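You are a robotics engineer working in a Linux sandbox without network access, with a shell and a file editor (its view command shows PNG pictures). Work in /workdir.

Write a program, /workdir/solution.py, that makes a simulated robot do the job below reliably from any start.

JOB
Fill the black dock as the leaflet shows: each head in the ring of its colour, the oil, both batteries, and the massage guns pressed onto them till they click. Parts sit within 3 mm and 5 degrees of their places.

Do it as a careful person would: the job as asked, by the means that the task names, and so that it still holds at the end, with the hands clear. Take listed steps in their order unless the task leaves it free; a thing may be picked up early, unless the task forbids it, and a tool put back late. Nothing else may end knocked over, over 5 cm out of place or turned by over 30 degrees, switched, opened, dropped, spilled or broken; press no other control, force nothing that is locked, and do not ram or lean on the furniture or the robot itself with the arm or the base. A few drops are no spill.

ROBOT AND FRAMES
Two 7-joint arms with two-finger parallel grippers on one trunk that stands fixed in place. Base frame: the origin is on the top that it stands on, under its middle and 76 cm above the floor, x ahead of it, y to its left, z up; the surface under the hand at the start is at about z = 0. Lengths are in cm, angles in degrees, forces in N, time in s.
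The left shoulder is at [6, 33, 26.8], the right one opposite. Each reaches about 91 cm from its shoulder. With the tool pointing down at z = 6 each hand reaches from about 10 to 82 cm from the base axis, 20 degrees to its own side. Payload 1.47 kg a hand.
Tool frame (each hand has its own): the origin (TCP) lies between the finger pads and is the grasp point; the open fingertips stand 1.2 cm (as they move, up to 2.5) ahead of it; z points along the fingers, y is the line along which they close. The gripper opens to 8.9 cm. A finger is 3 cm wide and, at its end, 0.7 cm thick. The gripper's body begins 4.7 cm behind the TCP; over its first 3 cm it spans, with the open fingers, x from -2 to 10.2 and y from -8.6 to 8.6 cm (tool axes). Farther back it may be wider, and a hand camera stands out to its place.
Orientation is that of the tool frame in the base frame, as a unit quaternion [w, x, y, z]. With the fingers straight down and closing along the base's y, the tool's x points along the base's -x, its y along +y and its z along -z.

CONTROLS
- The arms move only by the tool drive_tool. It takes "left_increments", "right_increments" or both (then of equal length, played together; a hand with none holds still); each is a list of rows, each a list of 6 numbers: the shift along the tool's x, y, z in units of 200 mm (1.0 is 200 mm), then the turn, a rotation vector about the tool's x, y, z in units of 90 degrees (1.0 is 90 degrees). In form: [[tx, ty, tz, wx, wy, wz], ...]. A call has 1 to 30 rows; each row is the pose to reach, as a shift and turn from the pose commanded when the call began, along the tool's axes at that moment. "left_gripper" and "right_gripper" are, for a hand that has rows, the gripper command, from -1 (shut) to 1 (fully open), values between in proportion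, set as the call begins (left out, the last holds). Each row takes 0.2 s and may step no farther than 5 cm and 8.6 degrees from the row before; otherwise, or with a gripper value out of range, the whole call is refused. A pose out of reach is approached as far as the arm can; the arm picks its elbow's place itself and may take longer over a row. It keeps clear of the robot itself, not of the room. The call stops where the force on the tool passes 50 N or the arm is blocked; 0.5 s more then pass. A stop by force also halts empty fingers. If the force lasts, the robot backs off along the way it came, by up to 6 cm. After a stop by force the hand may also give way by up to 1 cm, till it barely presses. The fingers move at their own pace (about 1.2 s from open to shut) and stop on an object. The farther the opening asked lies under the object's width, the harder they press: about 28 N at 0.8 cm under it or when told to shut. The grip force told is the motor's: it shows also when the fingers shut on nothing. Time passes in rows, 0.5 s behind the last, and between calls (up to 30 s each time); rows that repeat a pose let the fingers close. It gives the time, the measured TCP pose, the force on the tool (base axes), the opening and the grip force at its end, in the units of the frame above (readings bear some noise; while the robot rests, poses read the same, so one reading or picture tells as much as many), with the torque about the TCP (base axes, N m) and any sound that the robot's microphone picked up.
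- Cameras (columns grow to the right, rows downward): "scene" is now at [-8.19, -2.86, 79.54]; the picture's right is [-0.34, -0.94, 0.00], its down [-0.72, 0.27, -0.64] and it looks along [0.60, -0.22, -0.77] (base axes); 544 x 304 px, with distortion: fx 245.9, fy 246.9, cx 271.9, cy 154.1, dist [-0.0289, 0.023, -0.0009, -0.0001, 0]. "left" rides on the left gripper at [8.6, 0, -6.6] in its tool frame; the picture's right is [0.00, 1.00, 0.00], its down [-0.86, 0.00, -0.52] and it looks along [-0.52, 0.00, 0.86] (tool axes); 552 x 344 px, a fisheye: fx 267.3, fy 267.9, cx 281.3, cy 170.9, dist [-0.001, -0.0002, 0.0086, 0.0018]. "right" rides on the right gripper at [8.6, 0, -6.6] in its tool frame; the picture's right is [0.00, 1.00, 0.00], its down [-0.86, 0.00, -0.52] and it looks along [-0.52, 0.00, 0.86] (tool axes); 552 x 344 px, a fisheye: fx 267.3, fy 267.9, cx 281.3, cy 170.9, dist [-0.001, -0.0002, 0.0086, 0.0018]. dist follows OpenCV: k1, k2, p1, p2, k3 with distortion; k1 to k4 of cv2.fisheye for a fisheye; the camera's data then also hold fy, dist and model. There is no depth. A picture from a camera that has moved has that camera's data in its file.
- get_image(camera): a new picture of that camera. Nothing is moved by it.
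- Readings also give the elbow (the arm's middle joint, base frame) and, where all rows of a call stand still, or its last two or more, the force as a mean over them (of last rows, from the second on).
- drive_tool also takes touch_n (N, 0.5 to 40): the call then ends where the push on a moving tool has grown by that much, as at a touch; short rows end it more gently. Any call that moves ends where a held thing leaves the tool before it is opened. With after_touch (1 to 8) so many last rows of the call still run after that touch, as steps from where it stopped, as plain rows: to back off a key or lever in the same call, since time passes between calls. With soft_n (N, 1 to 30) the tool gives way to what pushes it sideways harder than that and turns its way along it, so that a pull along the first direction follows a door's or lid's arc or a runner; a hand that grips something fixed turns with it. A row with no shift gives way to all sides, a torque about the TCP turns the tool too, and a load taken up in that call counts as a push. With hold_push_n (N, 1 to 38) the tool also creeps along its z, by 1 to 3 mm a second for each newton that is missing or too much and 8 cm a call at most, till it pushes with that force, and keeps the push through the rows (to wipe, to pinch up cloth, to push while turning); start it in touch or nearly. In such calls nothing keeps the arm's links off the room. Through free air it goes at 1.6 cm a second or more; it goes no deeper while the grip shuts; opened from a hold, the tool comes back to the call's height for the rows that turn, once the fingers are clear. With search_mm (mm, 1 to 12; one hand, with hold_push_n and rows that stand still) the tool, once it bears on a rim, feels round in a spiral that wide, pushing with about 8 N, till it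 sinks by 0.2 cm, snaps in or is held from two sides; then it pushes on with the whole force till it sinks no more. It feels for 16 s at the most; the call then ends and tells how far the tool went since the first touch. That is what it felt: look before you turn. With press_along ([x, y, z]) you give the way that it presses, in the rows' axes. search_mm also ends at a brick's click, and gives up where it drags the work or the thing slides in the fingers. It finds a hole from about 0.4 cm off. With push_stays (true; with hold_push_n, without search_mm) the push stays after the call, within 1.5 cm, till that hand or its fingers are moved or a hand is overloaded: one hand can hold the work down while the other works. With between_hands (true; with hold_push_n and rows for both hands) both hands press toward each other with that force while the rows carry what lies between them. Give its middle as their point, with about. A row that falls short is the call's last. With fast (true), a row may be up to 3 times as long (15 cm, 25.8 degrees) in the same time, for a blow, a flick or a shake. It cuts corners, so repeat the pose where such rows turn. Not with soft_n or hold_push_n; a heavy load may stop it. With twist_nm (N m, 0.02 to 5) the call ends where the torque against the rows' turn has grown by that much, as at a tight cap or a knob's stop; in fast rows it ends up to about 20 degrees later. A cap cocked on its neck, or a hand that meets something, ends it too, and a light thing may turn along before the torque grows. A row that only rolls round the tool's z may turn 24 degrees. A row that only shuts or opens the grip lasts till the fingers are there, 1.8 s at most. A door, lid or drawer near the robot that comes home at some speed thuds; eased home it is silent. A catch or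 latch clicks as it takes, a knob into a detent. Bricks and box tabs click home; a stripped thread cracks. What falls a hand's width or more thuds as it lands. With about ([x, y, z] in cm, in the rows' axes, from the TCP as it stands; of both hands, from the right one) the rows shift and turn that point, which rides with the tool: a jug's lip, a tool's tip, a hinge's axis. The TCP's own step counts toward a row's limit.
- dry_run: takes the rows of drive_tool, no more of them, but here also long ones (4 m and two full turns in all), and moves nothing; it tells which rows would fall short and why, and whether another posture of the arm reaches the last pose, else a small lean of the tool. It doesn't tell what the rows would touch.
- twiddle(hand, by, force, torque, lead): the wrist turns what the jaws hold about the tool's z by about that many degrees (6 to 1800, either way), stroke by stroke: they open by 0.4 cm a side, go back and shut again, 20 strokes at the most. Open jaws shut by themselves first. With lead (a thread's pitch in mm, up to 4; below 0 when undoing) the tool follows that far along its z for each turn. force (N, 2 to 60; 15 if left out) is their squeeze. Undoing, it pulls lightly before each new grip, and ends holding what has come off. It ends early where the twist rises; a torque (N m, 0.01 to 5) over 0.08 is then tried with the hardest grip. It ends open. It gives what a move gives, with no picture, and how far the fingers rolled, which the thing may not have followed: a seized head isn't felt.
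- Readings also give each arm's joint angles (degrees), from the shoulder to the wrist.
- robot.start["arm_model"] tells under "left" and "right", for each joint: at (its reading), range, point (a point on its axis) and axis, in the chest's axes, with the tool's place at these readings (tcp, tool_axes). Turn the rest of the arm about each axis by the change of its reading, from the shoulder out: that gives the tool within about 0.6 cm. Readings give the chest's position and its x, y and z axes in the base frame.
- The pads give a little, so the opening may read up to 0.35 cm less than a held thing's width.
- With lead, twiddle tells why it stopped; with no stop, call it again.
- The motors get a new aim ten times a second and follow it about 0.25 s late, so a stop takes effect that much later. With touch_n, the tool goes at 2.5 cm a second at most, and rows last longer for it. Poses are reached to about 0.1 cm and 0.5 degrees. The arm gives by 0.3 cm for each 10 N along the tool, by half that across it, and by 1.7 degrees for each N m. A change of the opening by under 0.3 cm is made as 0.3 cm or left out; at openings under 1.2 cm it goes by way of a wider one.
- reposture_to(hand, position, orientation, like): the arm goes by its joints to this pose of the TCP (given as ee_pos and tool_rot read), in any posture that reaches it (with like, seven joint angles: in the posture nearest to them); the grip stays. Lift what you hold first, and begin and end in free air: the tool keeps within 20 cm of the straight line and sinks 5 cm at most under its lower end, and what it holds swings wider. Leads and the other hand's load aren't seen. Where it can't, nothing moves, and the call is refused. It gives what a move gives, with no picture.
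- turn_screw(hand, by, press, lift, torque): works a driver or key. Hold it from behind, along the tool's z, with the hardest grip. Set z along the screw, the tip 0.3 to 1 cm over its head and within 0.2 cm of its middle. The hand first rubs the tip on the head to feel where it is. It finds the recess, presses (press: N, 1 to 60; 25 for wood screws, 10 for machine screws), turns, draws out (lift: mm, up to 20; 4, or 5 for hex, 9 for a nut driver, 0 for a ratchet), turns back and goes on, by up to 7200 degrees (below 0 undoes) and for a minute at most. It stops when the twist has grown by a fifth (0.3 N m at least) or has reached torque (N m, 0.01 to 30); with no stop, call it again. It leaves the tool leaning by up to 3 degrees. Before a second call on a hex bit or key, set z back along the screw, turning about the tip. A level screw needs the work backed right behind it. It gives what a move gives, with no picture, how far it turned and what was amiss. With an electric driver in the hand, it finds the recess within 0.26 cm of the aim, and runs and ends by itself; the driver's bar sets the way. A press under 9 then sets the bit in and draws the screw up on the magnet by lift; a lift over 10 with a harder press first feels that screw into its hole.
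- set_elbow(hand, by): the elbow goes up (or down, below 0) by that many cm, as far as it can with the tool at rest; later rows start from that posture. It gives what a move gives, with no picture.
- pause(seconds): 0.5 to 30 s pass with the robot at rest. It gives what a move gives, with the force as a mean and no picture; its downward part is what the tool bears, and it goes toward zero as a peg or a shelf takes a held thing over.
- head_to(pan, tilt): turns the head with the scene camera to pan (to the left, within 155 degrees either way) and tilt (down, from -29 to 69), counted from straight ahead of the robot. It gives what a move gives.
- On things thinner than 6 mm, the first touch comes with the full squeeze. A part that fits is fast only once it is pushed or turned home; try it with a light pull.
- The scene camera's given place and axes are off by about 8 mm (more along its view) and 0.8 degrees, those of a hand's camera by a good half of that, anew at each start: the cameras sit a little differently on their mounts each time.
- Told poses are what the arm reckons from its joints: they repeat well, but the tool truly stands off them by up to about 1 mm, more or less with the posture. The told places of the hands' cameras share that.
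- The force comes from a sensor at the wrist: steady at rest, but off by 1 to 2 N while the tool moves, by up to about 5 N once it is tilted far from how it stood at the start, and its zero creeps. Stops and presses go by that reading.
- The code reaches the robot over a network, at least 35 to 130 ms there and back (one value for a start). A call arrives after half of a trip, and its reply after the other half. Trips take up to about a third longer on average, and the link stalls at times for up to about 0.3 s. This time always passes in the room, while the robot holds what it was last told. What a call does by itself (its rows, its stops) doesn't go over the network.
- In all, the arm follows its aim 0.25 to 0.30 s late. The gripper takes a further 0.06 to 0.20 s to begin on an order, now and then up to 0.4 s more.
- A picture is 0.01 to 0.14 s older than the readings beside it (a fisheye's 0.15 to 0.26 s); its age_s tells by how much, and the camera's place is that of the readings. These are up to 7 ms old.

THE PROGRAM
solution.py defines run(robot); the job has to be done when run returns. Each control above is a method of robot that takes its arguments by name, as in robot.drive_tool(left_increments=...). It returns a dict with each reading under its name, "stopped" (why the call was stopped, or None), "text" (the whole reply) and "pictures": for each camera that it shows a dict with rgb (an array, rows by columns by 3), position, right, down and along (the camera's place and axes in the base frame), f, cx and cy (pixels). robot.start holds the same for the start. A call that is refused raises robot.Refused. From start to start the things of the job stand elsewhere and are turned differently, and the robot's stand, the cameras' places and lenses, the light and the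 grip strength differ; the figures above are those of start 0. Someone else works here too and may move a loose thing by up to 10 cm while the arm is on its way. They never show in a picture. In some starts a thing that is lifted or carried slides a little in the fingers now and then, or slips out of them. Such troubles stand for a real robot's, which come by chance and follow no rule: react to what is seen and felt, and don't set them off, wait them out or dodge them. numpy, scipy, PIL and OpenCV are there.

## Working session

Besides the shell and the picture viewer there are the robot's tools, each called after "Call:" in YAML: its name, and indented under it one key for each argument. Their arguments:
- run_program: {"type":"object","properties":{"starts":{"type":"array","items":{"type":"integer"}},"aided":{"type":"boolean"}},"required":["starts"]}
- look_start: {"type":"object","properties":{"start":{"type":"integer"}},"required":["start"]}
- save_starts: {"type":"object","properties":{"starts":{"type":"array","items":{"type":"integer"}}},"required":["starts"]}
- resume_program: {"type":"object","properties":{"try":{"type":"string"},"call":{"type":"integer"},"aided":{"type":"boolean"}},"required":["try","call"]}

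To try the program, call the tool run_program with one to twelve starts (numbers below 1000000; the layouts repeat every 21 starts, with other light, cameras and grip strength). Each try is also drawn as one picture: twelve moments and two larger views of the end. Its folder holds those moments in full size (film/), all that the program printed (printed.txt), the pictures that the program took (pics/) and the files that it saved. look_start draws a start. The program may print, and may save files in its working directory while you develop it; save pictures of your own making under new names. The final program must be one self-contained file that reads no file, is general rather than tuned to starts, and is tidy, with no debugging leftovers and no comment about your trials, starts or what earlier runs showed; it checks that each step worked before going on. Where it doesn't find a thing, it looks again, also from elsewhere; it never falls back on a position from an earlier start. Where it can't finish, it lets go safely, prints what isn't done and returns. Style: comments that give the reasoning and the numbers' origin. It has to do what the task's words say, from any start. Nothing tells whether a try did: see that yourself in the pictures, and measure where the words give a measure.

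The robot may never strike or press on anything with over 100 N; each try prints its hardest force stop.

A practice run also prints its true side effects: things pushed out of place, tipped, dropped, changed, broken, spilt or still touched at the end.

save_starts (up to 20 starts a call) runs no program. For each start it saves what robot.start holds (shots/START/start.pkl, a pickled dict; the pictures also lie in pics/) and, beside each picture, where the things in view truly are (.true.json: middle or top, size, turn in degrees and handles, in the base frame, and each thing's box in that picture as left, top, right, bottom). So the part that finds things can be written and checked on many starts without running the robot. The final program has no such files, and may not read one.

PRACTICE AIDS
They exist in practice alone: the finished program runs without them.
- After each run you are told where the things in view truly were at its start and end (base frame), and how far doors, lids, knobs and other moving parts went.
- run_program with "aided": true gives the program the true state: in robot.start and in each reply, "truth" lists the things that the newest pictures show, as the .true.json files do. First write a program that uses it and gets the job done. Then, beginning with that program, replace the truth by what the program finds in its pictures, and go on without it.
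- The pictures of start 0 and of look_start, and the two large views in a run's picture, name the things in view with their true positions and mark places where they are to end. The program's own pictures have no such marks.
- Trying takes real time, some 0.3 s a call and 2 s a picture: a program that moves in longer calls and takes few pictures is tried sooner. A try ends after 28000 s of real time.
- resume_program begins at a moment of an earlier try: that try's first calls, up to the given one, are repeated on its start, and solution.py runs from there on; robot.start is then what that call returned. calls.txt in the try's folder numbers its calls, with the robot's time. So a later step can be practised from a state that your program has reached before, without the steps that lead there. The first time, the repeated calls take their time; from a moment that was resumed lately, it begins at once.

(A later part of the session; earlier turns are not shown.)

```bash
cd /workdir; cat src/d_vision.py
```

```text
# ---------------------------------------------------------------------------------------------
# Seeing with the hand cameras. Colours tell roughly where a thing is; fitting its outline to the
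# picture's edges then places it to a few tenths of a millimetre.
# ---------------------------------------------------------------------------------------------

# Hue from, hue to and least saturation of the bright colours. The table's wood has a hue of
# about 38 and a saturation under 0.5.
HUES = {'red': (-20, 12, 0.4), 'orange': (12, 36, 0.62), 'yellow': (36, 70, 0.58),
        'green': (95, 156, 0.3), 'teal': (156, 198, 0.28), 'blue': (200, 245, 0.36),
        'purple': (248, 315, 0.24)}
LABELS = ['unseen', 'wood', 'black', 'dark', 'light', 'white', *HUES]
# How well each label of a pixel goes with a thing's colour, in light and in shade.
LOOKS = {'black': {'black': 1, 'dark': 0.85}, 'slate': {'dark': 1, 'black': 0.9, 'light': 0.6},
         'grey': {'light': 1, 'white': 1, 'dark': 1}, 'tray': {'light': 1, 'white': 1, 'dark': 1},
         'steel': {'light': 1, 'white': 1, 'dark': 1, 'black': 1, 'wood': 0.5},
         'white': {'white': 1, 'light': 0.75, 'dark': 0.3},
         'paper': {'light': 1, 'white': 1, 'dark': 0.9, 'black': 0.8}, 'table': {'wood': 1},
         **{colour: {colour: 1} for colour in HUES}}
MATCH = {colour: np.array([looks.get(label, 0) for label in LABELS]) for colour, looks in LOOKS.items()}
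LIT_WOOD = np.array([1.0, 0.89, 0.69])      # the table's colour where the grey trays look grey
TABLE = ((20, -95), (76, 45))               # the part of the table that the arms can work on
FIELD = 295                                 # pixels from the centre: beyond is the fisheye's rim


def on_table(points):
    return ((points[:, :2] > TABLE[0]) & (points[:, :2] < TABLE[1])).all(1)


def thinned(points, spacing):
    return points[np.unique(np.round(points / spacing), axis=0, return_index=True)[1]]


def balanced(picture):
    """The picture freed of its camera's cast and exposure, with the lit wood as the reference."""
    rgb = picture.astype(np.float32) / 255
    hue, saturation, value = cv2.split(cv2.cvtColor(rgb, cv2.COLOR_RGB2HSV))
    wood = rgb[(abs(hue - 40) < 20) & (abs(saturation - 0.38) < 0.22) & (value > 0.2)]
    if len(wood) < 2000:
        return rgb / 0.55
    lit = np.median(wood[wood[:, 0] >= np.percentile(wood[:, 0], 60)], axis=0)
    return rgb * (LIT_WOOD / lit).astype(np.float32)


def label_pixels(rgb):
    hue, saturation, value = cv2.split(cv2.cvtColor(cv2.GaussianBlur(rgb, (0, 0), 0.7),
                                                    cv2.COLOR_RGB2HSV))
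    # A white part is hardly lighter than a tray, so it is told by outshining what lies round it.
    around = cv2.medianBlur(np.clip(value * 150, 0, 255).astype(np.uint8), 81) / 150
    tests = {colour: ((hue - low) % 360 < high - low) & (saturation > least) & (value > 0.16)
             for colour, (low, high, least) in HUES.items()}
    tests.update(black=value < 0.3, wood=(abs(hue - 38) < 25) & (saturation > 0.21),
                 dark=value < 0.6, white=value > 1.14 * around)
    return np.select(list(tests.values()), [LABELS.index(name) for name in tests],
                     LABELS.index('light'))


class View:
    """A picture from a hand's camera, with what that hand hides in it."""

    def __init__(self, picture, arm):
        self.arm, self.tool = arm, arm.tool
        self.rgb = balanced(picture['rgb'])
        self.labels = label_pixels(self.rgb)
        axes = Rotation.from_matrix(np.array([picture[k] for k in ('right', 'down', 'along')]).T)
        self.told = pose(picture['position'], axes.as_matrix())
        self.focal = np.array([picture['f'], picture['fy']])
        self.middle = np.array([picture['cx'], picture['cy']])
        self.lens = np.array(picture['dist'], float)
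        self.blockers = [Thing('fingers', arm.tool, gripper(round(arm.opening * 10))[0])]
        if arm.load:
            self.blockers.append(Thing(arm.load.kind, arm.tool @ arm.hold))

    @property
    def camera(self):
        return self.told @ self.arm.mount

    @property
    def eye(self):
        return self.camera[:3, 3]

    def project(self, points):
        local = apply(inverse(self.camera), points)
        off_axis = np.hypot(local[..., 0], local[..., 1]) + 1e-9
        angle = np.arctan2(off_axis, local[..., 2])
        bent = angle * np.polyval([*self.lens[::-1], 1], angle * angle)
        return local[..., :2] * (bent / off_axis)[..., None] * self.focal + self.middle

    def rays(self, pixels):
        flat = (pixels - self.middle) / self.focal
        bent = np.linalg.norm(flat, axis=1, keepdims=True)
        angle = bent / np.polyval([*self.lens[::-1], 1], bent * bent)
        return np.c_[unit(flat) * np.sin(angle), np.cos(angle)] @ self.camera[:3, :3].T

    def shows(self, pixels):
        # The gripper's body fills the lowest rows.
        height, width = self.labels.shape
        return ((pixels > 5).all(-1) & (pixels < (width - 6, height - 20)).all(-1)
                & (np.linalg.norm(pixels - self.middle, axis=-1) < FIELD))

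    def labels_at(self, points):
        pixels = self.project(points)
        shown = self.shows(pixels)
        x, y = np.moveaxis(np.where(shown[..., None], pixels + 0.5, 0).astype(int), -1, 0)
        return self.labels[y, x] * shown

    def cast(self, points, things):
        """Where the line of sight to each point first meets a thing: distance, solid, colour."""
        rays = unit(points - self.eye)
        depth = np.full(len(rays), np.inf)
        solids = np.full(len(rays), None)
        for thing in things:
            to_centre = thing.centre - self.eye
            near = np.flatnonzero(to_centre @ to_centre - (rays @ to_centre) ** 2
                                  < thing.shape.radius ** 2)
            if len(near):
                eye, local = apply(inverse(thing.pose), self.eye), rays[near] @ thing.pose[:3, :3]
                for solid in thing.shape.solids:
                    entry = solid.entry(eye, local)
                    nearer = entry < depth[near]
                    depth[near[nearer]], solids[near[nearer]] = entry[nearer], solid
        return depth, solids, np.array([s.colour if s else 'nothing' for s in solids], object)

    def without(self, things, but=()):
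        """The view with the pixels blanked that these things account for, but for some colours."""
        height, width = self.labels.shape
        grid = np.stack(np.meshgrid(np.arange(1.5, width, 4), np.arange(1.5, height, 4)), -1)
        met = self.cast(self.eye + self.rays(grid.reshape(-1, 2)), things)[2]
        covered = ~np.isin(met, ['nothing', *but]).reshape(grid.shape[:2])
        covered = cv2.resize(covered.astype(np.uint8), (width, height), interpolation=cv2.INTER_NEAREST)
        view = copy.copy(self)
        view.labels = np.where(cv2.dilate(covered, np.ones((5, 5), np.uint8)), 0, self.labels)
        return view

    def scene_for(self, thing, scene):
        hand = self.blockers[:1] if thing is self.arm.load else self.blockers
        return [thing] + hand + [other for other in scene if other is not thing]

    def outline(self, thing, scene):
        """Points where the thing's visible colours end, the outward normals there, the colours."""
        eye = apply(inverse(thing.pose), self.eye)
        points, normals, owners = [], [], []
        for solid in thing.shape.solids:
            sight = unit(solid.centre - eye)
            across = unit(np.cross(sight, (0.3, 0.5, 0.8)))
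            rays = solid.corners - eye
            flat = (rays @ np.c_[across, np.cross(sight, across)]
                    / np.maximum(rays @ sight, 1e-3)[:, None])
            starts = solid.corners[cv2.convexHull(flat.astype(np.float32), returnPoints=False)[:, 0]]
            ends = np.roll(starts, -1, 0)
            planes = np.cross(unit(starts - eye), unit(ends - eye))
            lengths = np.linalg.norm(planes, axis=1) * self.focal[0]
            total = np.cumsum(lengths)
            at = np.arange(0, total[-1], max(2.5, total[-1] / 130))
            side = np.searchsorted(total, at, 'right')
            part = ((total[side] - at) / lengths[side])[:, None]
            points.append(starts[side] * part + ends[side] * (1 - part))
            normals.append(unit(planes[side]) * -np.sign(planes[side] @ sight)[:, None])
            owners += [solid] * len(side)
        points = apply(thing.pose, np.vstack(points))
        normals, owners = np.vstack(normals) @ thing.pose[:3, :3].T, np.array(owners)
        shown = self.shows(self.project(points))
        points, normals, owners = points[shown], normals[shown], owners[shown]
        pixel = normals * np.linalg.norm(points - self.eye, axis=1, keepdims=True) / self.focal[0]
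        _, solids, colours = self.cast(np.r_[points - 0.7 * pixel, points + 2 * pixel],
                                       self.scene_for(thing, scene))
        inside, outside = np.split(colours, 2)
        keep = ((solids[:len(points)] == owners) & (inside != outside) & (outside != 'robot')
                & (inside != '') & (outside != ''))
        return points[keep], normals[keep], inside[keep]

    def edges(self, points, normals, colours, reach):
        """Seeks an edge along each normal, within reach pixels, that has the colour on its inside.

        Returns its offset in pixels, its strength, and the pixels that a cm makes there.
        """
        pixels = self.project(points)
        outward = (self.project(points + 0.01 * normals) - pixels) / 0.01
        scale = np.linalg.norm(outward, axis=1)
        outward /= scale[:, None]
        offsets = np.arange(-reach - 2.25, reach + 2.3, 0.5)
        line = pixels[:, None] + outward[:, None] * offsets[:, None]
        sideways = outward[:, None, ::-1] * (1, -1)
        profile = sum(cv2.remap(self.rgb, (line + k * sideways).astype(np.float32), None,
                                cv2.INTER_CUBIC) for k in (-1, 0, 1)) / 3
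        strength = np.linalg.norm(profile[:, 3:] - profile[:, :-3], axis=2)
        labels = cv2.remap(self.labels.astype(np.uint8), line.astype(np.float32), None,
                           cv2.INTER_NEAREST)
        inside = np.take_along_axis(np.array([MATCH[colour] for colour in colours]), labels, 1)
        offsets = offsets[:-3] + 0.75
        behind = inside[:, np.maximum(np.arange(len(offsets)) - 2, 0)]
        merit = strength * (0.25 + behind) * np.exp(-0.8 * (offsets / reach) ** 2)
        rows, best = np.arange(len(points)), merit.argmax(1)
        for _ in range(3):
            best = np.clip(best, 1, len(offsets) - 2)
            before, peak, after = (strength[rows, best + k] for k in (-1, 0, 1))
            found = offsets[best] + 0.5 * np.clip(
                0.5 * (before - after) / np.minimum(before - 2 * peak + after, -1e-6), -1, 1)
            best = best + (after > peak) - (before > peak).astype(int)
        return found, peak, scale


def nudge(changes):
    """The pose of a shift and a rotation vector; also for many at once."""
    poses = np.tile(np.eye(4), (*changes.shape[:-1], 1, 1))
    poses[..., :3, 3] = changes[..., :3]
    poses[..., :3, :3] = Rotation.from_rotvec(changes[..., 3:]).as_matrix()
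    return poses


class Belief:
    """Where a thing is expected, and how far it may be off: cm and degrees along the given axes."""

    def __init__(self, thing, shifts, turns, axes=np.eye(3), centre=None):
        self.thing, self.expected = thing, thing.pose
        self.pivot = thing.shape.centre if centre is None else centre
        self.weights = np.kron(np.eye(2), axes.T) / np.r_[shifts, np.radians(turns)][:, None]

    def error(self):
        return np.r_[apply(self.thing.pose, self.pivot) - apply(self.expected, self.pivot),
                     spin(self.thing.pose @ inverse(self.expected))]


def sliding(thing, rise=1e-3):
    return Belief(thing, (2, 2, rise), (1e-3, 1e-3, 15))


def tumbled(thing):
    return Belief(thing, (2, 2, 1), (15, 15, 15))


# The hands' cameras sit some 0.4 cm and 0.5 degrees off their told places.
MOUNT_WEIGHTS = np.diag(1 / np.r_[[0.4] * 3, np.radians([0.5] * 3)])
EDGE_NOISE = 1.0    # pixels; well above one point's scatter, as neighbours share their errors


def fit(beliefs, views, scene, reaches=(8, 5, 3, 2), calibrate=None):
    """Moves things till their outlines lie on the pictures' edges (Gauss-Newton).

    calibrate: an arm whose camera's mount is fitted along with them.
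    """
    size = 6 * len(beliefs) + 6
    for reach in reaches:
        slopes, offsets, weights = [np.zeros((0, size))], [[]], [[]]
        priors, errors = np.eye(size), np.zeros(size)
        for i, belief in enumerate(beliefs):
            own = slice(6 * i, 6 * i + 6)
            priors[own, own], errors[own] = belief.weights, belief.error()
            pivot = apply(belief.thing.pose, belief.pivot)
            for view in views:
                points, normals, colours = view.outline(belief.thing, scene)
                if len(points) == 0:
                    continue
                offset, strength, scale = view.edges(points, normals, colours, reach)
                slope = np.zeros((len(points), size))
                slope[:, own] = np.c_[normals, np.cross(points - pivot, normals)]
                if view.arm is calibrate:
                    axes = view.camera[:3, :3]
                    slope[:, -6:] = -np.c_[normals @ axes, np.cross(points - view.eye, normals) @ axes]
                slopes.append(slope * scale[:, None])
                offsets.append(offset)
                weights.append(np.clip(strength / 0.2, 0, 1) ** 2 / EDGE_NOISE ** 2)
        if calibrate:
            priors[-6:, -6:] = MOUNT_WEIGHTS
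            errors[-6:] = np.r_[calibrate.mount[:3, 3], spin(calibrate.mount)]
        slopes, offsets, weights = np.vstack(slopes), np.hstack(offsets), np.hstack(weights)
        stiffness, change = priors.T @ priors, np.zeros(size)
        for width in np.geomspace(reach, max(reach / 6, 0.5), 6):
            trust = slopes.T * weights / (1 + ((offsets - slopes @ change) / width) ** 2)
            change = np.linalg.solve(trust @ slopes + stiffness, trust @ offsets - stiffness @ errors)
        for belief, step in zip(beliefs, change.reshape(-1, 6)):
            pivot = pose(apply(belief.thing.pose, belief.pivot))
            belief.thing.move_to(pivot @ nudge(step) @ inverse(pivot) @ belief.thing.pose)
        if calibrate:
            calibrate.mount = calibrate.mount @ nudge(change[-6:])


# Things that are really there score 0.5 to 0.9, mistaken ones seldom over 0.4.
LIKELY, CERTAIN = 0.4, 0.55


def judge(thing, views, scene):
    """How well the pictures bear a thing out (0 to 1), and how many of them show enough of it."""
    points, normals, colours = thing.shape.marks
    points, normals = apply(thing.pose, points), normals @ thing.pose[:3, :3].T
    matches, hits, witnesses = [], [], 0
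    for view in views:
        facing = np.sum(normals * unit(view.eye - points), 1) > 0.3
        labels = view.labels_at(points)
        depth = view.cast(points, view.scene_for(thing, scene))[0]
        seen = facing & (labels > 0) & (depth > np.linalg.norm(points - view.eye, axis=1) - 0.1)
        witnesses += seen.sum() > 0.4 * facing.sum()
        matches += [MATCH[colour][label] for colour, label in zip(colours[seen], labels[seen])]
        rim, outward, inside = view.outline(thing, scene)
        if len(rim):
            offset, strength, scale = view.edges(rim, outward, inside, 3)
            beyond = np.array(LABELS)[view.labels_at(rim + 4 * outward / scale[:, None])]
            goes_on = (beyond == inside) & np.isin(beyond, list(HUES))
            hits += list((abs(offset) < 0.7 + 0.04 * scale) & (strength > 0.07) & ~goes_on)
    if not matches or not hits:
        return 0, 0
    return np.mean(matches) * np.mean(hits), witnesses


def colour_scores(shape, poses, views, every=1):
    """For many poses at once: do the shape's colours show, and does its key colour end with it?"""
    points, normals, colours = (values[::every] for values in shape.marks)
    halo, halo_normals = (values[::every] for values in shape.halo)
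    axes, origins = poses[:, :3, :3].transpose(0, 2, 1), poses[:, None, :3, 3]
    match = np.array([MATCH[colour] for colour in colours]) ** 3     # favours the plain cases
    gain, seen, spill, rims = np.zeros((4, len(poses)))
    for view in views:
        sight = np.einsum('hij,hj->hi', axes, unit(view.eye - apply_all(poses, shape.centre)))
        facing, labels = np.maximum(sight @ normals.T, 0), view.labels_at(points @ axes + origins)
        gain += (facing * match[np.arange(len(points)), labels]).sum(1)
        seen += (facing * np.where(labels > 0, 1, 0.3)).sum(1)
        labels = view.labels_at(halo @ axes + origins)
        rim = (abs(sight @ halo_normals.T + 0.15) < 0.5) & (labels > 0)
        spill += (rim & (MATCH[shape.key][labels] == 1)).sum(1)
        rims += rim.sum(1)
    return gain / (seen + 1e-6) * (1 - spill / (rims + 1))


def polish(belief, views, spreads=(0.3, 0.2, 0.12, 0.07)):
    """Moves a thing to where its colours match best, in ever smaller shares of its leeway."""
    thing, draw = belief.thing, np.random.default_rng(0)
    for spread in spreads:
        pivot = pose(apply(thing.pose, belief.pivot))
        steps = np.linalg.solve(belief.weights, draw.normal(0, spread, (6, 60))).T
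        poses = pivot @ nudge(np.vstack([np.zeros(6), steps])) @ inverse(pivot) @ thing.pose
        thing.move_to(poses[colour_scores(thing.shape, poses, views).argmax()])
    return thing.pose


def guesses(shape, rest, views, scene):
    """Poses in which the shape, lying so, would put its key colour on pixels of that colour."""
    points, normals, colours = shape.skin
    keyed = (colours == shape.key) & ((normals @ rest[:3, :3].T)[:, 2] > 0.2)
    anchor = apply(rest, (points[keyed] if keyed.any() else points).mean(0))
    height = anchor[2] - apply(rest, shape.corners)[:, 2].min()
    found, draw = [], np.random.default_rng(0)
    for view in views:
        rays = view.rays(np.argwhere(MATCH[shape.key][view.labels] == 1)[:, ::-1])
        rays = rays[rays[:, 2] < -0.3]
        spots = view.eye + rays * (height - view.eye[2]) / rays[:, 2:]
        # Scattering closes the gaps that glare and other colours leave.
        spots[:, :2] += draw.normal(0, 0.1 * shape.radius, (len(spots), 2))
        spots = thinned(spots[on_table(spots)], 2 * shape.spacing)
        floors = floor_under(spots, scene)
        found.append(spots + (spots - view.eye) * (floors / (height - view.eye[2]))[:, None])
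    spots = thinned(np.vstack(found), 2 * shape.spacing)
    yaws = shape.yaws or range(0, (shape.period if abs(rest[2, 2]) > 0.99 else 360) or 1, 15)
    poses = np.array([turn(Z, yaw) @ pose(-anchor) @ rest for yaw in yaws])
    poses = np.repeat(poses[None], len(spots), 0)
    poses[..., :3, 3] += spots[:, None]
    return poses.reshape(-1, 4, 4)


def likeliest(shape, poses, views, count, least):
    """The few poses, well apart from each other, that the colours speak for most."""
    if len(poses) > 2000:
        rough = np.hstack([colour_scores(shape, batch, views, every=5)
                           for batch in np.array_split(poses, len(poses) // 2000)])
        poses = poses[np.argsort(-rough)[:2000]]
    scores, centres = colour_scores(shape, poses, views), apply_all(poses, shape.centre)
    found = []
    while len(found) < count and scores.max(initial=0) > least:
        best = scores.argmax()
        found.append(poses[best])
        # The product of two turns' matrices is over 2.4 where they differ by under 45 degrees.
        alike = np.einsum('hij,ij->h', poses[:, :3, :3], poses[best, :3, :3]) > 2.4
        scores[alike & (np.linalg.norm(centres - centres[best], axis=1) < 0.3 * shape.radius)] = 0
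    return found


def calibrate_roughly(arm, views, dock, leeway):
    """Shifts a camera's mount so that its views, each by itself, see the dock in one place."""
    rows, shifts = [np.diag(0.1 / np.array([leeway, leeway, 1, 1, 1]))], [np.zeros(5)]
    for view in views:
        seen = Thing('dock', dock.pose)
        polish(sliding(seen), [view], (0.4, 0.2, 0.1))
        fit([sliding(seen, rise=1)], [view], [], (8, 6, 4, 3, 2))
        score, witnesses = judge(seen, [view], [])
        if witnesses and score > LIKELY:
            rows.append(np.c_[np.eye(3, 2), -view.camera[:3, :3]])
            shifts.append(seen.centre - dock.centre)
    x, y, *mount = np.linalg.lstsq(np.vstack(rows), np.hstack(shifts), rcond=None)[0]
    dock.move_to(shifted(dock.pose, (x, y, 0)))
    arm.mount = arm.mount @ pose(mount)


def measure_hold(view, scene):
    """Fits the load anew. Between the pads it can slide and swing, but hardly move across them.

    One view tells its turn to some 2 degrees only, which is worse than the grip keeps it. So a
    slide, and then a swing, is believed only where it explains the picture clearly better.
    """
    arm, part = view.arm, view.arm.load
    between_pads, best = apply(inverse(arm.hold), Z), (LIKELY, view.tool @ arm.hold)
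    for slide, swing, handicap in ((0.2, 0.05, 0), (1, 0.05, 0.06), (1, 12, 0.12)):
        part.pose = view.tool @ arm.hold
        belief = Belief(part, (slide, 0.08, slide), (swing / 2, swing, swing / 2), view.tool[:3, :3], between_pads)
        if handicap:
            polish(belief, [view], (0.8, 0.5, 0.3, 0.2, 0.1))
        fit([belief], [view], scene)
        best = max(best, (judge(part, [view], scene)[0] - handicap, part.pose), key=lambda trial: trial[0])
    part.pose = view.blockers[1].pose = best[1]
    arm.hold = inverse(view.tool) @ part.pose
```

```bash
cd /workdir; cat src/e_world.py src/f_plan.py
```

```text
# ---------------------------------------------------------------------------------------------
# What is where.
# ---------------------------------------------------------------------------------------------

FURNISHINGS = ('dock', 'leaflet', 'tray')
CELL = 2                # the table is mapped in squares of this size
CELLS = np.stack(np.meshgrid(np.arange(14, 71, CELL), np.arange(-96, 61, CELL), 0.0), -1)[:, :, 0]
CLUTTER_HEIGHT = 17     # the tallest other thing on the table is a storage box of 16 cm


def as_it_rests(thing, rise=1e-3):
    return tumbled(thing) if thing.tilt > 0.5 else sliding(thing, rise)


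def misfit(part, place):
    """How far a part is from a place, in cm at its middle and in degrees; like turns are alike."""
    relative, period = inverse(place) @ part.pose, part.shape.period
    twist = abs(wrap(heading(relative[:3, 0]), period)) if period else 0
    return np.linalg.norm(part.centre - apply(place, part.shape.centre)), max(part.tilt, twist)


class World:
    def __init__(self):
        # In the order of the search: the oil's white cap would pass for the cushion, and a
        # battery's teal for a gun's band. Trays show best once what stands in them is known.
        self.everything = [Thing(kind, np.eye(4)) for kind in (
            'dock', 'leaflet', 'oil', 'battery', 'battery', 'gun', 'gun', 'ball', 'flat', 'bullet',
            'fork', 'wedge', 'cushion', 'tray', 'tray')]
        self.dock, self.leaflet = self.everything[:2]
        self.things = []                    # those whose place is known
        self.hunches = []                   # spots where a lost thing may have been seen
        self.cluttered = np.zeros((0, 3))   # the cells that other things take up

    @property
    def lost(self):
        return [thing for thing in self.everything if thing not in self.things]

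    @property
    def loose_parts(self):
        return [thing for thing in self.things
                if thing.kind not in FURNISHINGS and thing not in self.dock.riders]

    @property
    def clutter(self):
        """Points of all else that is in the way, but for where a known thing has come to be."""
        cells = self.cluttered
        if len(cells):
            cells = cells[self.footprints.query(cells)[0] > 6]
        return np.vstack([cells + Z * height for height in np.linspace(1, CLUTTER_HEIGHT, 11)])

    @property
    def footprints(self):
        return cKDTree(np.vstack([thing.points[::4] * (1, 1, 0) for thing in self.things] + [np.zeros(3)]))

    def place(self, index):
        return self.dock.pose @ PLACES[index][1]

    def occupant(self, index):
        return next((part for part in self.dock.riders if part.kind == PLACES[index][0]
                     and misfit(part, self.place(index))[0] < 2), None)

    def add(self, thing, docked=False):
        self.things = self.things + [thing] + thing.riders
        if docked:
            self.dock.riders = self.dock.riders + [thing]

    def seated(self, part, witnesses=2):
        """Is it in a place of its own, within the job's 0.3 cm and 5 degrees and the error of seeing?

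        A single view is unsure along its line of sight, and only tells a part that sits on a rim.
        """
        most_shift, most_angle = (0.4, 5) if witnesses > 1 else (1, 10)
        misfits = [misfit(part, self.dock.pose @ place) for kind, place in PLACES if kind == part.kind]
        return self.dock in self.things and any(shift < most_shift and angle < most_angle
                                                for shift, angle in misfits)

    def lose(self, thing):
        self.things = [other for other in self.things if other is not thing and other not in thing.riders]
        self.dock.riders = [rider for rider in self.dock.riders if rider is not thing]

    def possible(self, thing):
        """Does the thing keep out of the table and of the others?"""
        points = apply(thing.pose, thing.shape.marks[0])
        if thing.kind in FURNISHINGS:
            return abs(thing.pose[2, 3]) < 1.5 and np.mean(floor_under(points, self.things) > 0) < 0.05
        return points[:, 2].min() > -0.5 and all(
            np.mean(other.distance(points) < -0.1) < 0.1
            for other in self.things if other.kind not in FURNISHINGS)

    def ground(self):
        """Sets standing things exactly on what they stand on, which pins them in a single view."""
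        for thing in sorted(self.things, key=lambda thing: thing.kind not in FURNISHINGS):
            sink = -thing.pose[2, 3]
            if thing.kind not in FURNISHINGS:
                sink += floor_under(thing.pose[None, :3, 3], self.things)[0]
            if thing.kind in FURNISHINGS or (thing.tilt < 0.5 and abs(sink) < 0.6):
                thing.move_to(shifted(thing.pose, Z * sink))

    def trials(self, thing, rests, views, unexplained):
        """Fits the thing at its likeliest poses. Yields those that can be, with their scores."""
        shape, part = thing.shape, thing.kind not in FURNISHINGS
        poses = np.vstack([guesses(shape, rest, unexplained, self.things * part) for rest in rests])
        if part and rests[0] is shape.rests[0] and self.dock in self.things:
            poses = np.vstack([poses, [self.place(index) for index in range(len(PLACES))]])
        # What a standing thing stands on may not be known yet, so it may rise by a tray's floor.
        starts = [polish(as_it_rests(Thing(thing.kind, start), 0.4), unexplained)
                  for start in likeliest(shape, poses, unexplained, 12, 0.12)]
        for start in likeliest(shape, np.reshape(starts, (-1, 4, 4)), unexplained, 5, 0.3):
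            thing.move_to(start)
            scene = self.things + thing.riders
            fit([as_it_rests(thing, 0.4)], views, scene, (10, 6, 4, 3, 2))
            score, witnesses = judge(thing, views, scene)
            if witnesses >= min(2, len(views)) and self.possible(thing):
                yield score, thing.pose

    def search(self, views, target, things):
        """Looks for lost things in views of a target. Far from it, the proof must be stronger."""
        off_parts = [view.without(view.blockers + self.things, ('slate', 'tray')) for view in views]
        for thing in things:
            if thing in self.things:
                continue
            unexplained = off_parts
            if thing.kind in FURNISHINGS:
                unexplained = [view.without(self.things) for view in off_parts]
            last_seen, score, best = thing.pose, 0, None
            for rests in (thing.shape.rests[:1], thing.shape.rests[1:]):
                if rests and score < CERTAIN + 0.1:
                    score, best = max([(score, best), *self.trials(thing, rests, views, unexplained)],
                                      key=lambda trial: trial[0])
            if score > LIKELY:
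                thing.move_to(best)
                if score > CERTAIN or np.linalg.norm((thing.centre - target)[:2]) < 18:
                    self.add(thing, self.seated(thing))
                    off_parts = [view.without([thing] + thing.riders, ('slate', 'tray')) for view in off_parts]
                    continue
                self.hunches.append(thing.centre)
            thing.move_to(last_seen)
        self.ground()

    def check(self, views, target):
        """Fits anew what stands round a target. What the views speak against counts as lost."""
        for thing in self.things:
            if (thing not in self.things or thing is self.leaflet
                    or np.linalg.norm((thing.centre - target)[:2]) > 18):
                continue
            before, docked = thing.pose, thing in self.dock.riders
            if docked:
                belief = Belief(thing, (0.1, 0.1, 0.1), (0.3, 0.3, 3))
            else:
                leeway = 0.3 if thing.tilt > 0.5 else 1e-3
                belief = Belief(thing, (0.5, 0.5, leeway), (12 * leeway, 12 * leeway, 5))
            fit([belief], views, self.things)
            score, witnesses = judge(thing, views, self.things)
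            wrong = score < LIKELY or (docked and not self.seated(thing, witnesses))
            if docked or wrong or not witnesses:
                thing.move_to(before)
            if wrong and witnesses:
                self.lose(thing)

    def map_clutter(self, views):
        """Takes all of the table for cluttered that is neither seen bare nor by a known thing."""
        cells = CELLS.reshape(-1, 3)
        bare, seen = np.zeros((2, len(cells)))
        for view in views:
            labels = view.without(view.blockers + self.things).labels_at(cells)
            bare += labels == LABELS.index('wood')
            seen += labels > 0
        cluttered = (bare <= 0.5 * seen) & (self.footprints.query(cells)[0] > 3)
        # Specks are shadows or glare.
        cluttered = cv2.morphologyEx(cluttered.reshape(CELLS.shape[:2]).astype(np.uint8),
                                     cv2.MORPH_OPEN, np.ones((3, 3), np.uint8))
        self.cluttered = CELLS[cluttered > 0]


# ---------------------------------------------------------------------------------------------
# Planning: how to hold a part so that it can be both taken and put down.
# ---------------------------------------------------------------------------------------------

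# Where the pads may meet a part: the height on it, the direction in which they close (0: along
# its y, 90: along its x, None: any) and its width there. The lower grip on a gun, by its handle,
# serves to stand up one that lies.
CONTACTS = {'cushion': [(4.8, None, 3.4)], 'wedge': [(5.8, 90, 4.2)], 'fork': [(5.7, 90, 4.35)],
            'bullet': [(3.9, None, 2.4)], 'flat': [(4.4, None, 3.8)], 'ball': [(4.8, None, 4.15)],
            'oil': [(6.3, None, 3.4)], 'battery': [(4.4, 0, 4.0), (4.4, 90, 3.4)],
            'gun': [(BARREL_HEIGHT, 90, 5.0), (3.4, 0, 3.9)]}
# Where that point lies on the pads: how far from the fingertips, how far off their middle line,
# and the cost of it. Only a pad's corner can reach a small part that lies flat.
PAD_SPOTS = [(1.2, 0, 0), (0.7, 0, 12), (0.8, 0.8, 25), (0.8, -0.8, 25), (0.45, 1, 50), (0.45, -1, 50)]
SLACK = 1.4         # the fingers open this much wider than the part
STANDOFF = 7.0      # the empty hand comes and goes along its fingers, from this far back
LIFT = 4.0          # a held part rises clear of holes and pegs, which are 2 cm deep
MOST_LEAN = 62      # a hand that leans farther comes too near the table
DOCK_LEAN = 47      # a part that lies flat goes into the dock with half of its quarter turn


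@functools.lru_cache(None)
def grips(kind):
    """Ways to hold a part: cost, the tool's pose in the part's frame, the width held."""
    return [(cost, pose(Z * height) @ turn(Z, yaw) @ turn(Y, lean) @ DOWN
             @ pose((aside, 0, depth - fingertip(width))), width)
            for height, closing, width in CONTACTS[kind]
            for yaw in (range(0, 360, 15) if closing is None else (closing, closing + 180))
            for lean in range(-135, 136, 15) for depth, aside, cost in PAD_SPOTS]


def lean_of(tool):
    return angle_between(tool[:3, 2], -Z)


class Station:
    """The hand at a part where it takes it or puts it down, with its ways there and back."""

    def __init__(self, part, where, hold, width, taking):
        self.part, self.where, self.hold, self.width, self.taking = part, where, hold, width, taking
        self.tool = where @ inverse(hold)
        self.opening = min(width + SLACK, FULL_OPENING)

    @property
    def empty_way(self):
        return [self.tool @ pose(-Z * back) for back in np.linspace(0, STANDOFF, 6)]

    @property
    def loaded_way(self):
        return [shifted(self.tool, Z * up) for up in np.linspace(0, LIFT, 3)]

    @property
    def load(self):
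        return apply(self.hold, self.part.shape.skin[0])

    def clearance(self, room):
        """The least gap on these ways between the hand and things, and the part and its neighbours."""
        part = Thing(self.part.kind, self.where)
        sweeps = [(p, gripper_points(self.opening)) for p in self.empty_way]
        sweeps += [(p, gripper_points(self.width)) for p in self.loaded_way]
        if not self.taking:     # all but the part's foot, which goes into a hole
            points = part.points
            sweeps.append((np.eye(4), points[points[:, 2] > points[:, 2].min() + 2.9]))
        least = np.inf
        for p, points in sweeps:
            if len(points) and least > 0:
                least = min(least, room.clearance(apply(p, points)))
        hand = apply(self.tool, gripper_points(self.opening))
        return least if least > 0 and part.distance(hand).min() > 0.25 else 0


def feasible(arm, stations, room, start, attempts):
    """Yields those of some (cost, station) that the arm can serve, the cheapest first.

    Each comes with the way to it, and with the pose and posture in which the hand leaves it.
    """
    yaw = yaw_and_lean(start[0])[0]
    queue = [(cost + lean_of(s.tool) ** 2 / 30 + abs(wrap(heading(-s.tool[:3, 0]) - yaw)) / 12, i, False, s)
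             for i, (cost, s) in enumerate(stations) if arm.reaches(s.tool)]
    heapq.heapify(queue)
    while queue and attempts:
        cost, i, cleared, station = heapq.heappop(queue)
        if not cleared:
            clearance = station.clearance(room.others)
            if clearance > 0.12:
                heapq.heappush(queue, (cost + 60 * max(1 - clearance, 0), i, True, station))
            continue
        attempts -= 1
        if station.taking:
            onward = station.empty_way[::-1] + station.loaded_way
            route = arm.route(onward, room.whole, station.opening, None, start)
        else:
            onward = station.loaded_way[::-1] + station.empty_way
            route = arm.route(onward, room.others, station.width, station.load, start)
        if route:
            yield station, route[0], (onward[-1], route[1])


Rooms = collections.namedtuple('Rooms', 'whole others')     # with and without the part at hand


def ways_to_put(arm, part, hold, width, goals, most_lean, room, start):
    stations = [(cost, Station(part, goal, hold, width, taking=False)) for cost, goal in goals]
    return feasible(arm, [(cost, s) for cost, s in stations if lean_of(s.tool) < most_lean], room, start, 12)


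def way_to_take(arm, part, goals, most_lean, room):
    """The station at which to take a part so that it can be put at one of the goals, and the way."""
    ups = thinned(np.reshape([goal[2, :3] for _, goal in goals], (-1, 3)), 0.1)     # as the part sees them
    stations = []
    for cost, grip, width in grips(part.kind):
        tool = part.pose @ grip
        lean_after = min((angle_between(grip[:3, 2], -up) for up in ups), default=180)
        if lean_of(tool) < MOST_LEAN and abs(tool[2, 1]) < 0.45 and lean_after < most_lean:
            stations.append((cost + lean_after ** 2 / 30,
                             Station(part, part.pose, inverse(grip), width, taking=True)))
    if any(arm.reaches(goal @ inverse(s.hold)) for _, goal in goals[::5] for _, s in stations[::7]):
        for station, path, start in feasible(arm, stations, room, (arm.tool, arm.joints), 60):
            if any(ways_to_put(arm, part, station.hold, station.width, goals, most_lean, room, start)):
                return station, path
    return None


def turns_of(where, period):
    """Goals at a pose and at its turns about the upright by which the part is as well placed."""
    return [(0, pose(where[:3, 3]) @ turn(Z, yaw) @ pose(axes=where[:3, :3]))
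            for yaw in range(0, 360, period or 15)]


def free_spots(part, lying, dock, room):
    """Goals on the bare table, with room round them and the dock near.

    A lying part is stood up most easily if its top points at the shoulder.
    """
    shape, shoulder = part.shape, SHOULDERS['right']
    cells = CELLS[::2, ::2].reshape(-1, 3)
    reach = np.linalg.norm((cells - shoulder)[:, :2], axis=1)
    cells = cells[(reach > 35) & (reach < 63) & (cells[:, 0] < 64)]
    space = np.min([room.others.tree.query(cells + Z * height)[0] for height in (1, 8, 15)], axis=0)
    cost = (np.linalg.norm(cells - part.centre, axis=1) + np.linalg.norm(cells - dock.centre, axis=1)
            - 6 * np.minimum(space, 11))
    spots = [i for i in np.argsort(cost) if space[i] > shape.radius + 1][:8]
    rests = [np.eye(4)]
    if lying:
        rests = [rest @ turn(Z, roll) for rest in shape.rests if abs(rest[2, 2]) < 0.5
                 for roll in range(0, 360, shape.period or 45)]
    goals = []
    for rest, i in itertools.product(rests, spots):
        middle = apply(rest, shape.centre) * (1, 1, 0) + Z * apply(rest, shape.corners)[:, 2].min()
        for _, goal in turns_of(pose(cells[i]), 30):
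            goal = goal @ pose(-middle) @ rest
            if not lying or angle_between(goal[:3, 2] * (1, 1, 0), (shoulder - cells[i]) * (1, 1, 0)) < 50:
                goals.append((cost[i] - cost[spots[0]], goal))
    return goals
```

```bash
cd /workdir; cat src/g_job.py
```

```text
# ---------------------------------------------------------------------------------------------
# The job. Each step is chosen afresh from what is known to be where, so that after any upset
# (a thing moved, a part slipped) the robot only has to look again and carry on.
# ---------------------------------------------------------------------------------------------

CAMERA = np.array([8.6, 0, -6.6])   # a hand's camera in the tool frame
CAMERA_PITCH = 31.1                 # it looks this far inward from the fingers' direction
OVER_ALL_PARTS = 19                 # a gun in the dock reaches up to 17.4 cm
# Views from high up, as target and pitch: they need no knowledge of what stands on the table.
OVERVIEWS = {'dock': [((56, -25, 0), 5), ((56, -5, 0), 0), ((54, -45, 0), 5)],
             'leaflet': [((32, -12, 5), 40), ((34, -25, 5), 32), ((36, 0, 5), 30)]}
# Three close views cover some 36 cm of the table; these spots cover it all, the middle first.
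SEARCH_SPOTS = [(60, -50, 3), (60, 4, 3), (58, -23, 3), (58, -76, 3), (58, 30, 3),
                (40, -48, 3), (40, 16, 3), (42, -16, 3), (36, -76, 3)]
PATIENCE = 30                       # steps spent on one place before it is given up
TOUCH = 4                           # N; twice the error of the force's reading in motion
HARDEST_PRESS = 45                  # N; no push fit needs more, and the arm stops at 50


def viewpoint(target, distance, bearing, pitch, yaw):
    """The tool pose whose camera looks at a target from that bearing, so far off straight down."""
    return (pose(target) @ turn(Z, bearing) @ turn(Y, pitch) @ pose(Z * distance)
            @ turn(Z, yaw - bearing) @ turn(Y, CAMERA_PITCH) @ DOWN @ pose(-CAMERA))


class Job:
    def __init__(self, robot):
        readings = dict(robot.start)
        self.right, self.left = Arm(robot, 'right', readings), Arm(robot, 'left', readings)
        self.arm = self.right               # the one at work; the other waits at its home
        self.upsets = (Setback, robot.Refused)
        self.world = World()
        self.views = []                     # all that were taken in searching
        self.missing = []                   # what a whole search has not turned up
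        self.clicked = set()                # the places whose guns were heard to click
        self.steps = collections.Counter()  # spent on each place
        self.misses = 0                     # how often the load has failed to go down
        self.inspected = False

    # Getting about

    def other(self, arm):
        return self.left if arm is self.right else self.right

    def use(self, arm):
        if arm is not self.arm:
            self.go_home()
            self.arm = arm
        if not arm.calibrated:
            self.calibrate()

    def rooms(self, arm, part=None):
        points, things = np.vstack([self.world.clutter, self.other(arm).bulk_at_home]), self.world.things
        return Rooms(Room(things, points), Room([thing for thing in things if thing is not part], points))

    def go_to_any(self, goals, lowest=0):
        """Goes to the first of the goals at which hand and load are clear and over that height."""
        arm, room = self.arm, self.rooms(self.arm).whole
        arm.raise_elbow()
        load = apply(arm.hold, arm.load.shape.skin[0]) if arm.load else np.zeros((0, 3))
        for goal in filter(arm.reaches, goals):
            points = apply(goal, np.vstack([gripper_points(arm.opening), load]))
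            if points[:, 2].min() > lowest and room.clearance(points) > 1.5:
                route = arm.route([goal], room, arm.opening, load)
                if route:
                    arm.go(route[0])
                    return True
        return False

    def go_home(self):
        self.go_to_any([self.arm.home])
        self.arm.unfold()

    def recover(self):
        """Backs away from whatever the hand is at, and notes whether it still has its load."""
        arm = self.arm
        arm.call('pause', seconds=1.5)      # emptied fingers take that long to shut
        if arm.load and arm.opening < arm.width - 1:
            arm.load.pose, arm.load = arm.tool @ arm.hold, None
        if arm.tool[2, 3] < OVER_ALL_PARTS + LIFT:
            away = Z * LIFT if arm.load else -arm.tool[:3, 2] * STANDOFF
            arm.drive(glide(arm.tool, shifted(arm.tool, away)))
        if not arm.load:
            arm.set_fingers(FULL_OPENING)

    # Looking

    def look(self):
        """A picture, once the arm has come to rest. Measures how a load sits in the fingers."""
        arm = self.arm
        arm.call('pause', seconds=0.5)
        view = View(arm.call('get_image', camera=arm.side)['pictures'][arm.side], arm)
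        if arm.load:
            if arm.opening < arm.width - 1:
                raise Setback(f'the {arm.load.kind} has slipped out')
            measure_hold(view, self.world.things)
        return view

    def views_of(self, target):
        """Pictures of a spot from both sides and from above; later ones from other directions."""
        outward = heading(target - SHOULDERS[self.arm.side])
        twist = (0, 20, -20)[len(self.views) // 20 % 3]
        views = []
        for side, pitch in ((-80, 27), (0, 8), (80, 27)):
            # Turning the hand along calibrates best. Far out it must point outward instead, and
            # farther still it must keep to the near side.
            if self.go_to_any([viewpoint(target, distance, outward + twist + side * round_by, pitch,
                                         outward + 180 + side * along)
                               for round_by, along in ((1, 1), (1, 0.5), (1, 0), (1.6, 0))
                               for distance in (28, 31, 35, 40)], OVER_ALL_PARTS):
                views.append(self.look())
        self.views += views
        return views

    def glance(self, target):
        """Checks by one picture that all is as believed round a target. Tells whether it is."""
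        known = len(self.world.things)
        self.world.check([self.look()], target)
        return len(self.world.things) == known

    def get_bearings(self):
        """Finds the dock, and the leaflet that the arms have to keep clear of."""
        world = self.world
        for thing in (world.dock, world.leaflet):
            for target, pitch in OVERVIEWS[thing.kind]:
                if thing in world.lost and self.go_to_any([viewpoint(target, 44, 0, pitch, 180)]):
                    self.views.append(self.look())
                    world.search(self.views[-1:], target, [thing])
        if world.dock in world.lost:
            raise Setback('the dock is not to be seen')

    def calibrate(self):
        """Finds from views of the dock how the camera truly sits on the hand."""
        arm, world, dock = self.arm, self.world, self.world.dock
        if dock in world.lost:
            self.get_bearings()
        # The first camera has to place the dock as well; the second finds it placed.
        leeway = 2 if arm is self.right else 0.05
        views = self.views_of(dock.centre)
        calibrate_roughly(arm, views, dock, leeway)
        fit([Belief(dock, (leeway, leeway, 1e-3), (1e-3, 1e-3, 7 * leeway))], views, world.things,
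            (6, 4, 3, 2), arm)
        scores = [judge(dock, [view], world.things)[0] for view in views]
        arm.calibrated = min(scores, default=0) > LIKELY
        if not arm.calibrated:
            arm.mount = np.eye(4)
            world.lose(dock)
            self.go_home()
            self.arm = self.right
            raise Setback('the views of the dock disagree')

    @property
    def lost(self):
        return [thing for thing in self.world.lost if thing not in (self.arm.load, self.world.leaflet)]

    def survey(self):
        """Seeks what is lost: where it was last seen or may have been glimpsed, then all over."""
        world, visited = self.world, []
        spots = [thing.centre for thing in self.lost] + SEARCH_SPOTS
        while spots and self.lost:
            spot = np.array([*(world.hunches or spots).pop(0)[:2], 3])
            if on_table(spot[None])[0] and all(np.linalg.norm(spot - seen) > 8 for seen in visited):
                visited.append(spot)
                if not self.arm.load:
                    self.use(self.left if spot[1] > 25 else self.right)
                views = self.views_of(spot)
                if views:
                    world.check(views, spot)
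                    world.search(views, spot, self.lost)
        self.missing, world.hunches = self.lost, []
        if not len(world.cluttered):
            world.map_clutter(self.views)

    def inspect(self):
        """Measures all parts in the dock. Those that sit wrong are taken up again."""
        self.use(self.right)
        self.world.check(self.views_of(self.world.dock.centre), self.world.dock.centre)
        self.inspected = True

    # Handling

    @property
    def undone(self):
        return [index for index, (kind, _) in enumerate(PLACES)
                if not self.world.occupant(index) or (kind == 'gun' and index not in self.clicked)]

    @property
    def task(self):
        """The place to work on, or None. A gun needs its battery, which comes two places earlier."""
        undone = self.undone
        return next((index for index in undone if self.steps[index] < PATIENCE
                     and not (PLACES[index][0] == 'gun' and index - 2 in undone)), None)

    def goal_sets(self, part, room):
        """Where a part might go, and how far the hand may lean there, the best first.

        A part that cannot go straight to its place is stood on the table to be gripped anew. So
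        is one that has missed it twice: it may have rolled between the pads, which does not show.
        If it cannot even be stood up, it is laid down the way in which that is easiest next time.
        """
        if self.task is not None and PLACES[self.task][0] == part.kind and self.misses < 2:
            yield turns_of(self.world.place(self.task), part.shape.period), DOCK_LEAN
        yield free_spots(part, False, self.world.dock, room), MOST_LEAN
        if part.tilt > 20:
            yield free_spots(part, True, self.world.dock, room), MOST_LEAN

    def fetch(self, kind):
        """Takes a part of that kind or, if none can be got at, the neighbour that hems it in."""
        loose, self.misses = self.world.loose_parts, 0
        parts = sorted((part for part in loose if part.kind == kind),
                       key=lambda part: part.tilt + abs(part.centre[1] - SHOULDERS['right'][1]) / 10)
        gaps = {other: parts[0].distance(other.points).min() for other in loose if other is not parts[0]}
        for part in parts + sorted((other for other in gaps if gaps[other] < 8), key=gaps.get):
            for goals, most_lean in self.goal_sets(part, self.rooms(self.arm, part)):
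                for arm in (self.right, self.left):
                    plan = way_to_take(arm, part, goals, most_lean, self.rooms(arm, part))
                    if plan:
                        return self.take(*plan) if arm is self.arm else self.use(arm)
        self.go_home()
        self.world.lose(parts[0])
        raise Setback(f'no way to take the {kind}')

    def take(self, station, path):
        arm, part, world = self.arm, station.part, self.world
        arm.go(path, station.opening)
        if not self.glance(part.centre) or gap(part.pose, station.where)[0] > 0.35:
            return
        station = Station(part, part.pose, station.hold, station.width, taking=True)
        world.lose(part)
        arm.move(station.empty_way[-1])
        if arm.feel(station.tool, 1.5 * TOUCH) > 0.4:
            raise Setback(f'the fingers met something short of the {part.kind}')
        arm.set_fingers(0)
        if abs(arm.opening - station.width) > 0.6:
            arm.set_fingers(station.opening)
            raise Setback(f'the fingers missed the {part.kind}')
        arm.load, arm.hold, arm.width = part, station.hold, arm.opening
        arm.go(glide(arm.tool, station.loaded_way[-1], step=0.5))
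        self.look()

    def put(self):
        arm, part, world = self.arm, self.arm.load, self.world
        room = self.rooms(arm)
        for goals, most_lean in self.goal_sets(part, room):
            for station, path, _ in ways_to_put(arm, part, arm.hold, arm.width, goals, most_lean, room,
                                                (arm.tool, arm.joints)):
                docking = most_lean == DOCK_LEAN
                in_dock = inverse(world.dock.pose) @ station.where
                arm.go(path)
                if not self.glance(station.where[:3, 3]):
                    return
                where = world.dock.pose @ in_dock if docking else station.where
                shift, turned = gap(where @ inverse(arm.hold), station.tool)
                if shift < 0.6 and turned < 5:      # otherwise the plan no longer holds
                    self.lower(Station(part, where, arm.hold, arm.width, taking=False), docking)
                return
        self.go_home()
        raise Setback(f'no way to put down the {part.kind}')

    def lower(self, station, docking):
        """Lowers the load till it bears, lets go and looks at it."""
        arm, part, world = self.arm, station.part, self.world
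        arm.move(station.loaded_way[-1])
        # Slow rows keep the touch light. On a hole's rim a part stops 1.7 cm or more short.
        if arm.feel(shifted(station.tool, -0.3 * Z), TOUCH, step=0.15) > 1.1 and docking:
            arm.feel_for_hole(1.5 * TOUCH)
        if arm.tool[2, 3] - station.tool[2, 3] > 0.8:
            self.misses += 1
            raise Setback(f'the {part.kind} did not go down')
        arm.set_fingers(station.opening)
        arm.load, part.pose = None, station.where
        world.add(part, docking)
        self.inspected = False
        arm.move(arm.tool @ pose(-Z * STANDOFF))
        self.glance(part.centre)

    def press(self, index):
        """Presses a gun home with the shut fingertips; in a grip it would slide first."""
        arm, world = self.arm, self.world

        def over_gun(height, yaw):
            return world.place(index) @ pose(Z * (SHAPES['gun'].height + fingertip(0) + height)) @ turn(Z, yaw) @ DOWN

        arm.set_fingers(0)
        # At 0 and 180 degrees the fingertips' long side lies across the barrel.
        yaw = next((yaw for yaw in (0, 180, 30, 210, -30, 150) if self.go_to_any([over_gun(4, yaw)])), None)
        if yaw is None:
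            self.use(self.other(arm))
            raise Setback('no way to press a gun')
        if not self.glance(world.occupant(index).centre):
            return
        arm.move(over_gun(4, yaw))
        unloaded = arm.reading('wrist_force')
        if abs(arm.feel(over_gun(-0.6, yaw), TOUCH, step=0.2) - 0.6) > 0.8:
            world.lose(world.occupant(index))
            raise Setback('a gun is not at its height')
        line = arm.tool[:3, 3]
        for _ in range(20):
            force = arm.reading('wrist_force') - unloaded
            if index in self.clicked or force[2] > HARDEST_PRESS - 2:
                break
            # A step of 0.3 cm adds 4 to 10 N. Across the tool the arm gives 0.015 cm for each N;
            # it bends aside under the push, which would drag the dock if it were not undone.
            step = line - arm.tool[:3, 3] + 0.015 * force
            step[2] = -0.03 * min(10, HARDEST_PRESS - force[2])
            if arm.drive([shifted(arm.tool, step)] * 3).get('heard') == 'snap':
                self.clicked.add(index)
        arm.drive(glide(arm.tool, shifted(arm.tool, Z * 5), step=0.5))
        arm.set_fingers(FULL_OPENING)

    def step(self):
        """Does the next thing that needs doing. Tells whether there was any."""
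        task, world = self.task, self.world
        self.steps[task] += 1
        self.arm.raise_elbow()
        if not self.arm.calibrated:
            self.calibrate()
        elif any(thing not in self.missing for thing in self.lost):
            self.survey()
        elif task is not None and world.dock in self.lost:
            self.steps[task] += PATIENCE // 3
            self.missing = []
        elif self.arm.load:
            self.put()
        elif task is None:
            if self.inspected:
                return False
            self.inspect()
        elif world.occupant(task):
            self.press(task)
        elif any(part.kind == PLACES[task][0] for part in world.loose_parts):
            self.fetch(PLACES[task][0])
        else:
            self.steps[task] += PATIENCE // 3
            self.missing = []
        return True

    def work(self):
        self.left.unfold()
        self.right.unfold()
        while self.steps[None] < PATIENCE:
            try:
                if not self.step():
                    break
            except self.upsets as upset:
                print(f'Looking again: {upset}')
                self.recover()
        self.go_home()


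def run(robot):
    job = Job(robot)
    job.work()
    undone = [PLACES[index][0] for index in job.undone]
    print('Not done: ' + ', '.join(undone) if undone else 'The dock is filled and both guns have clicked.')
```

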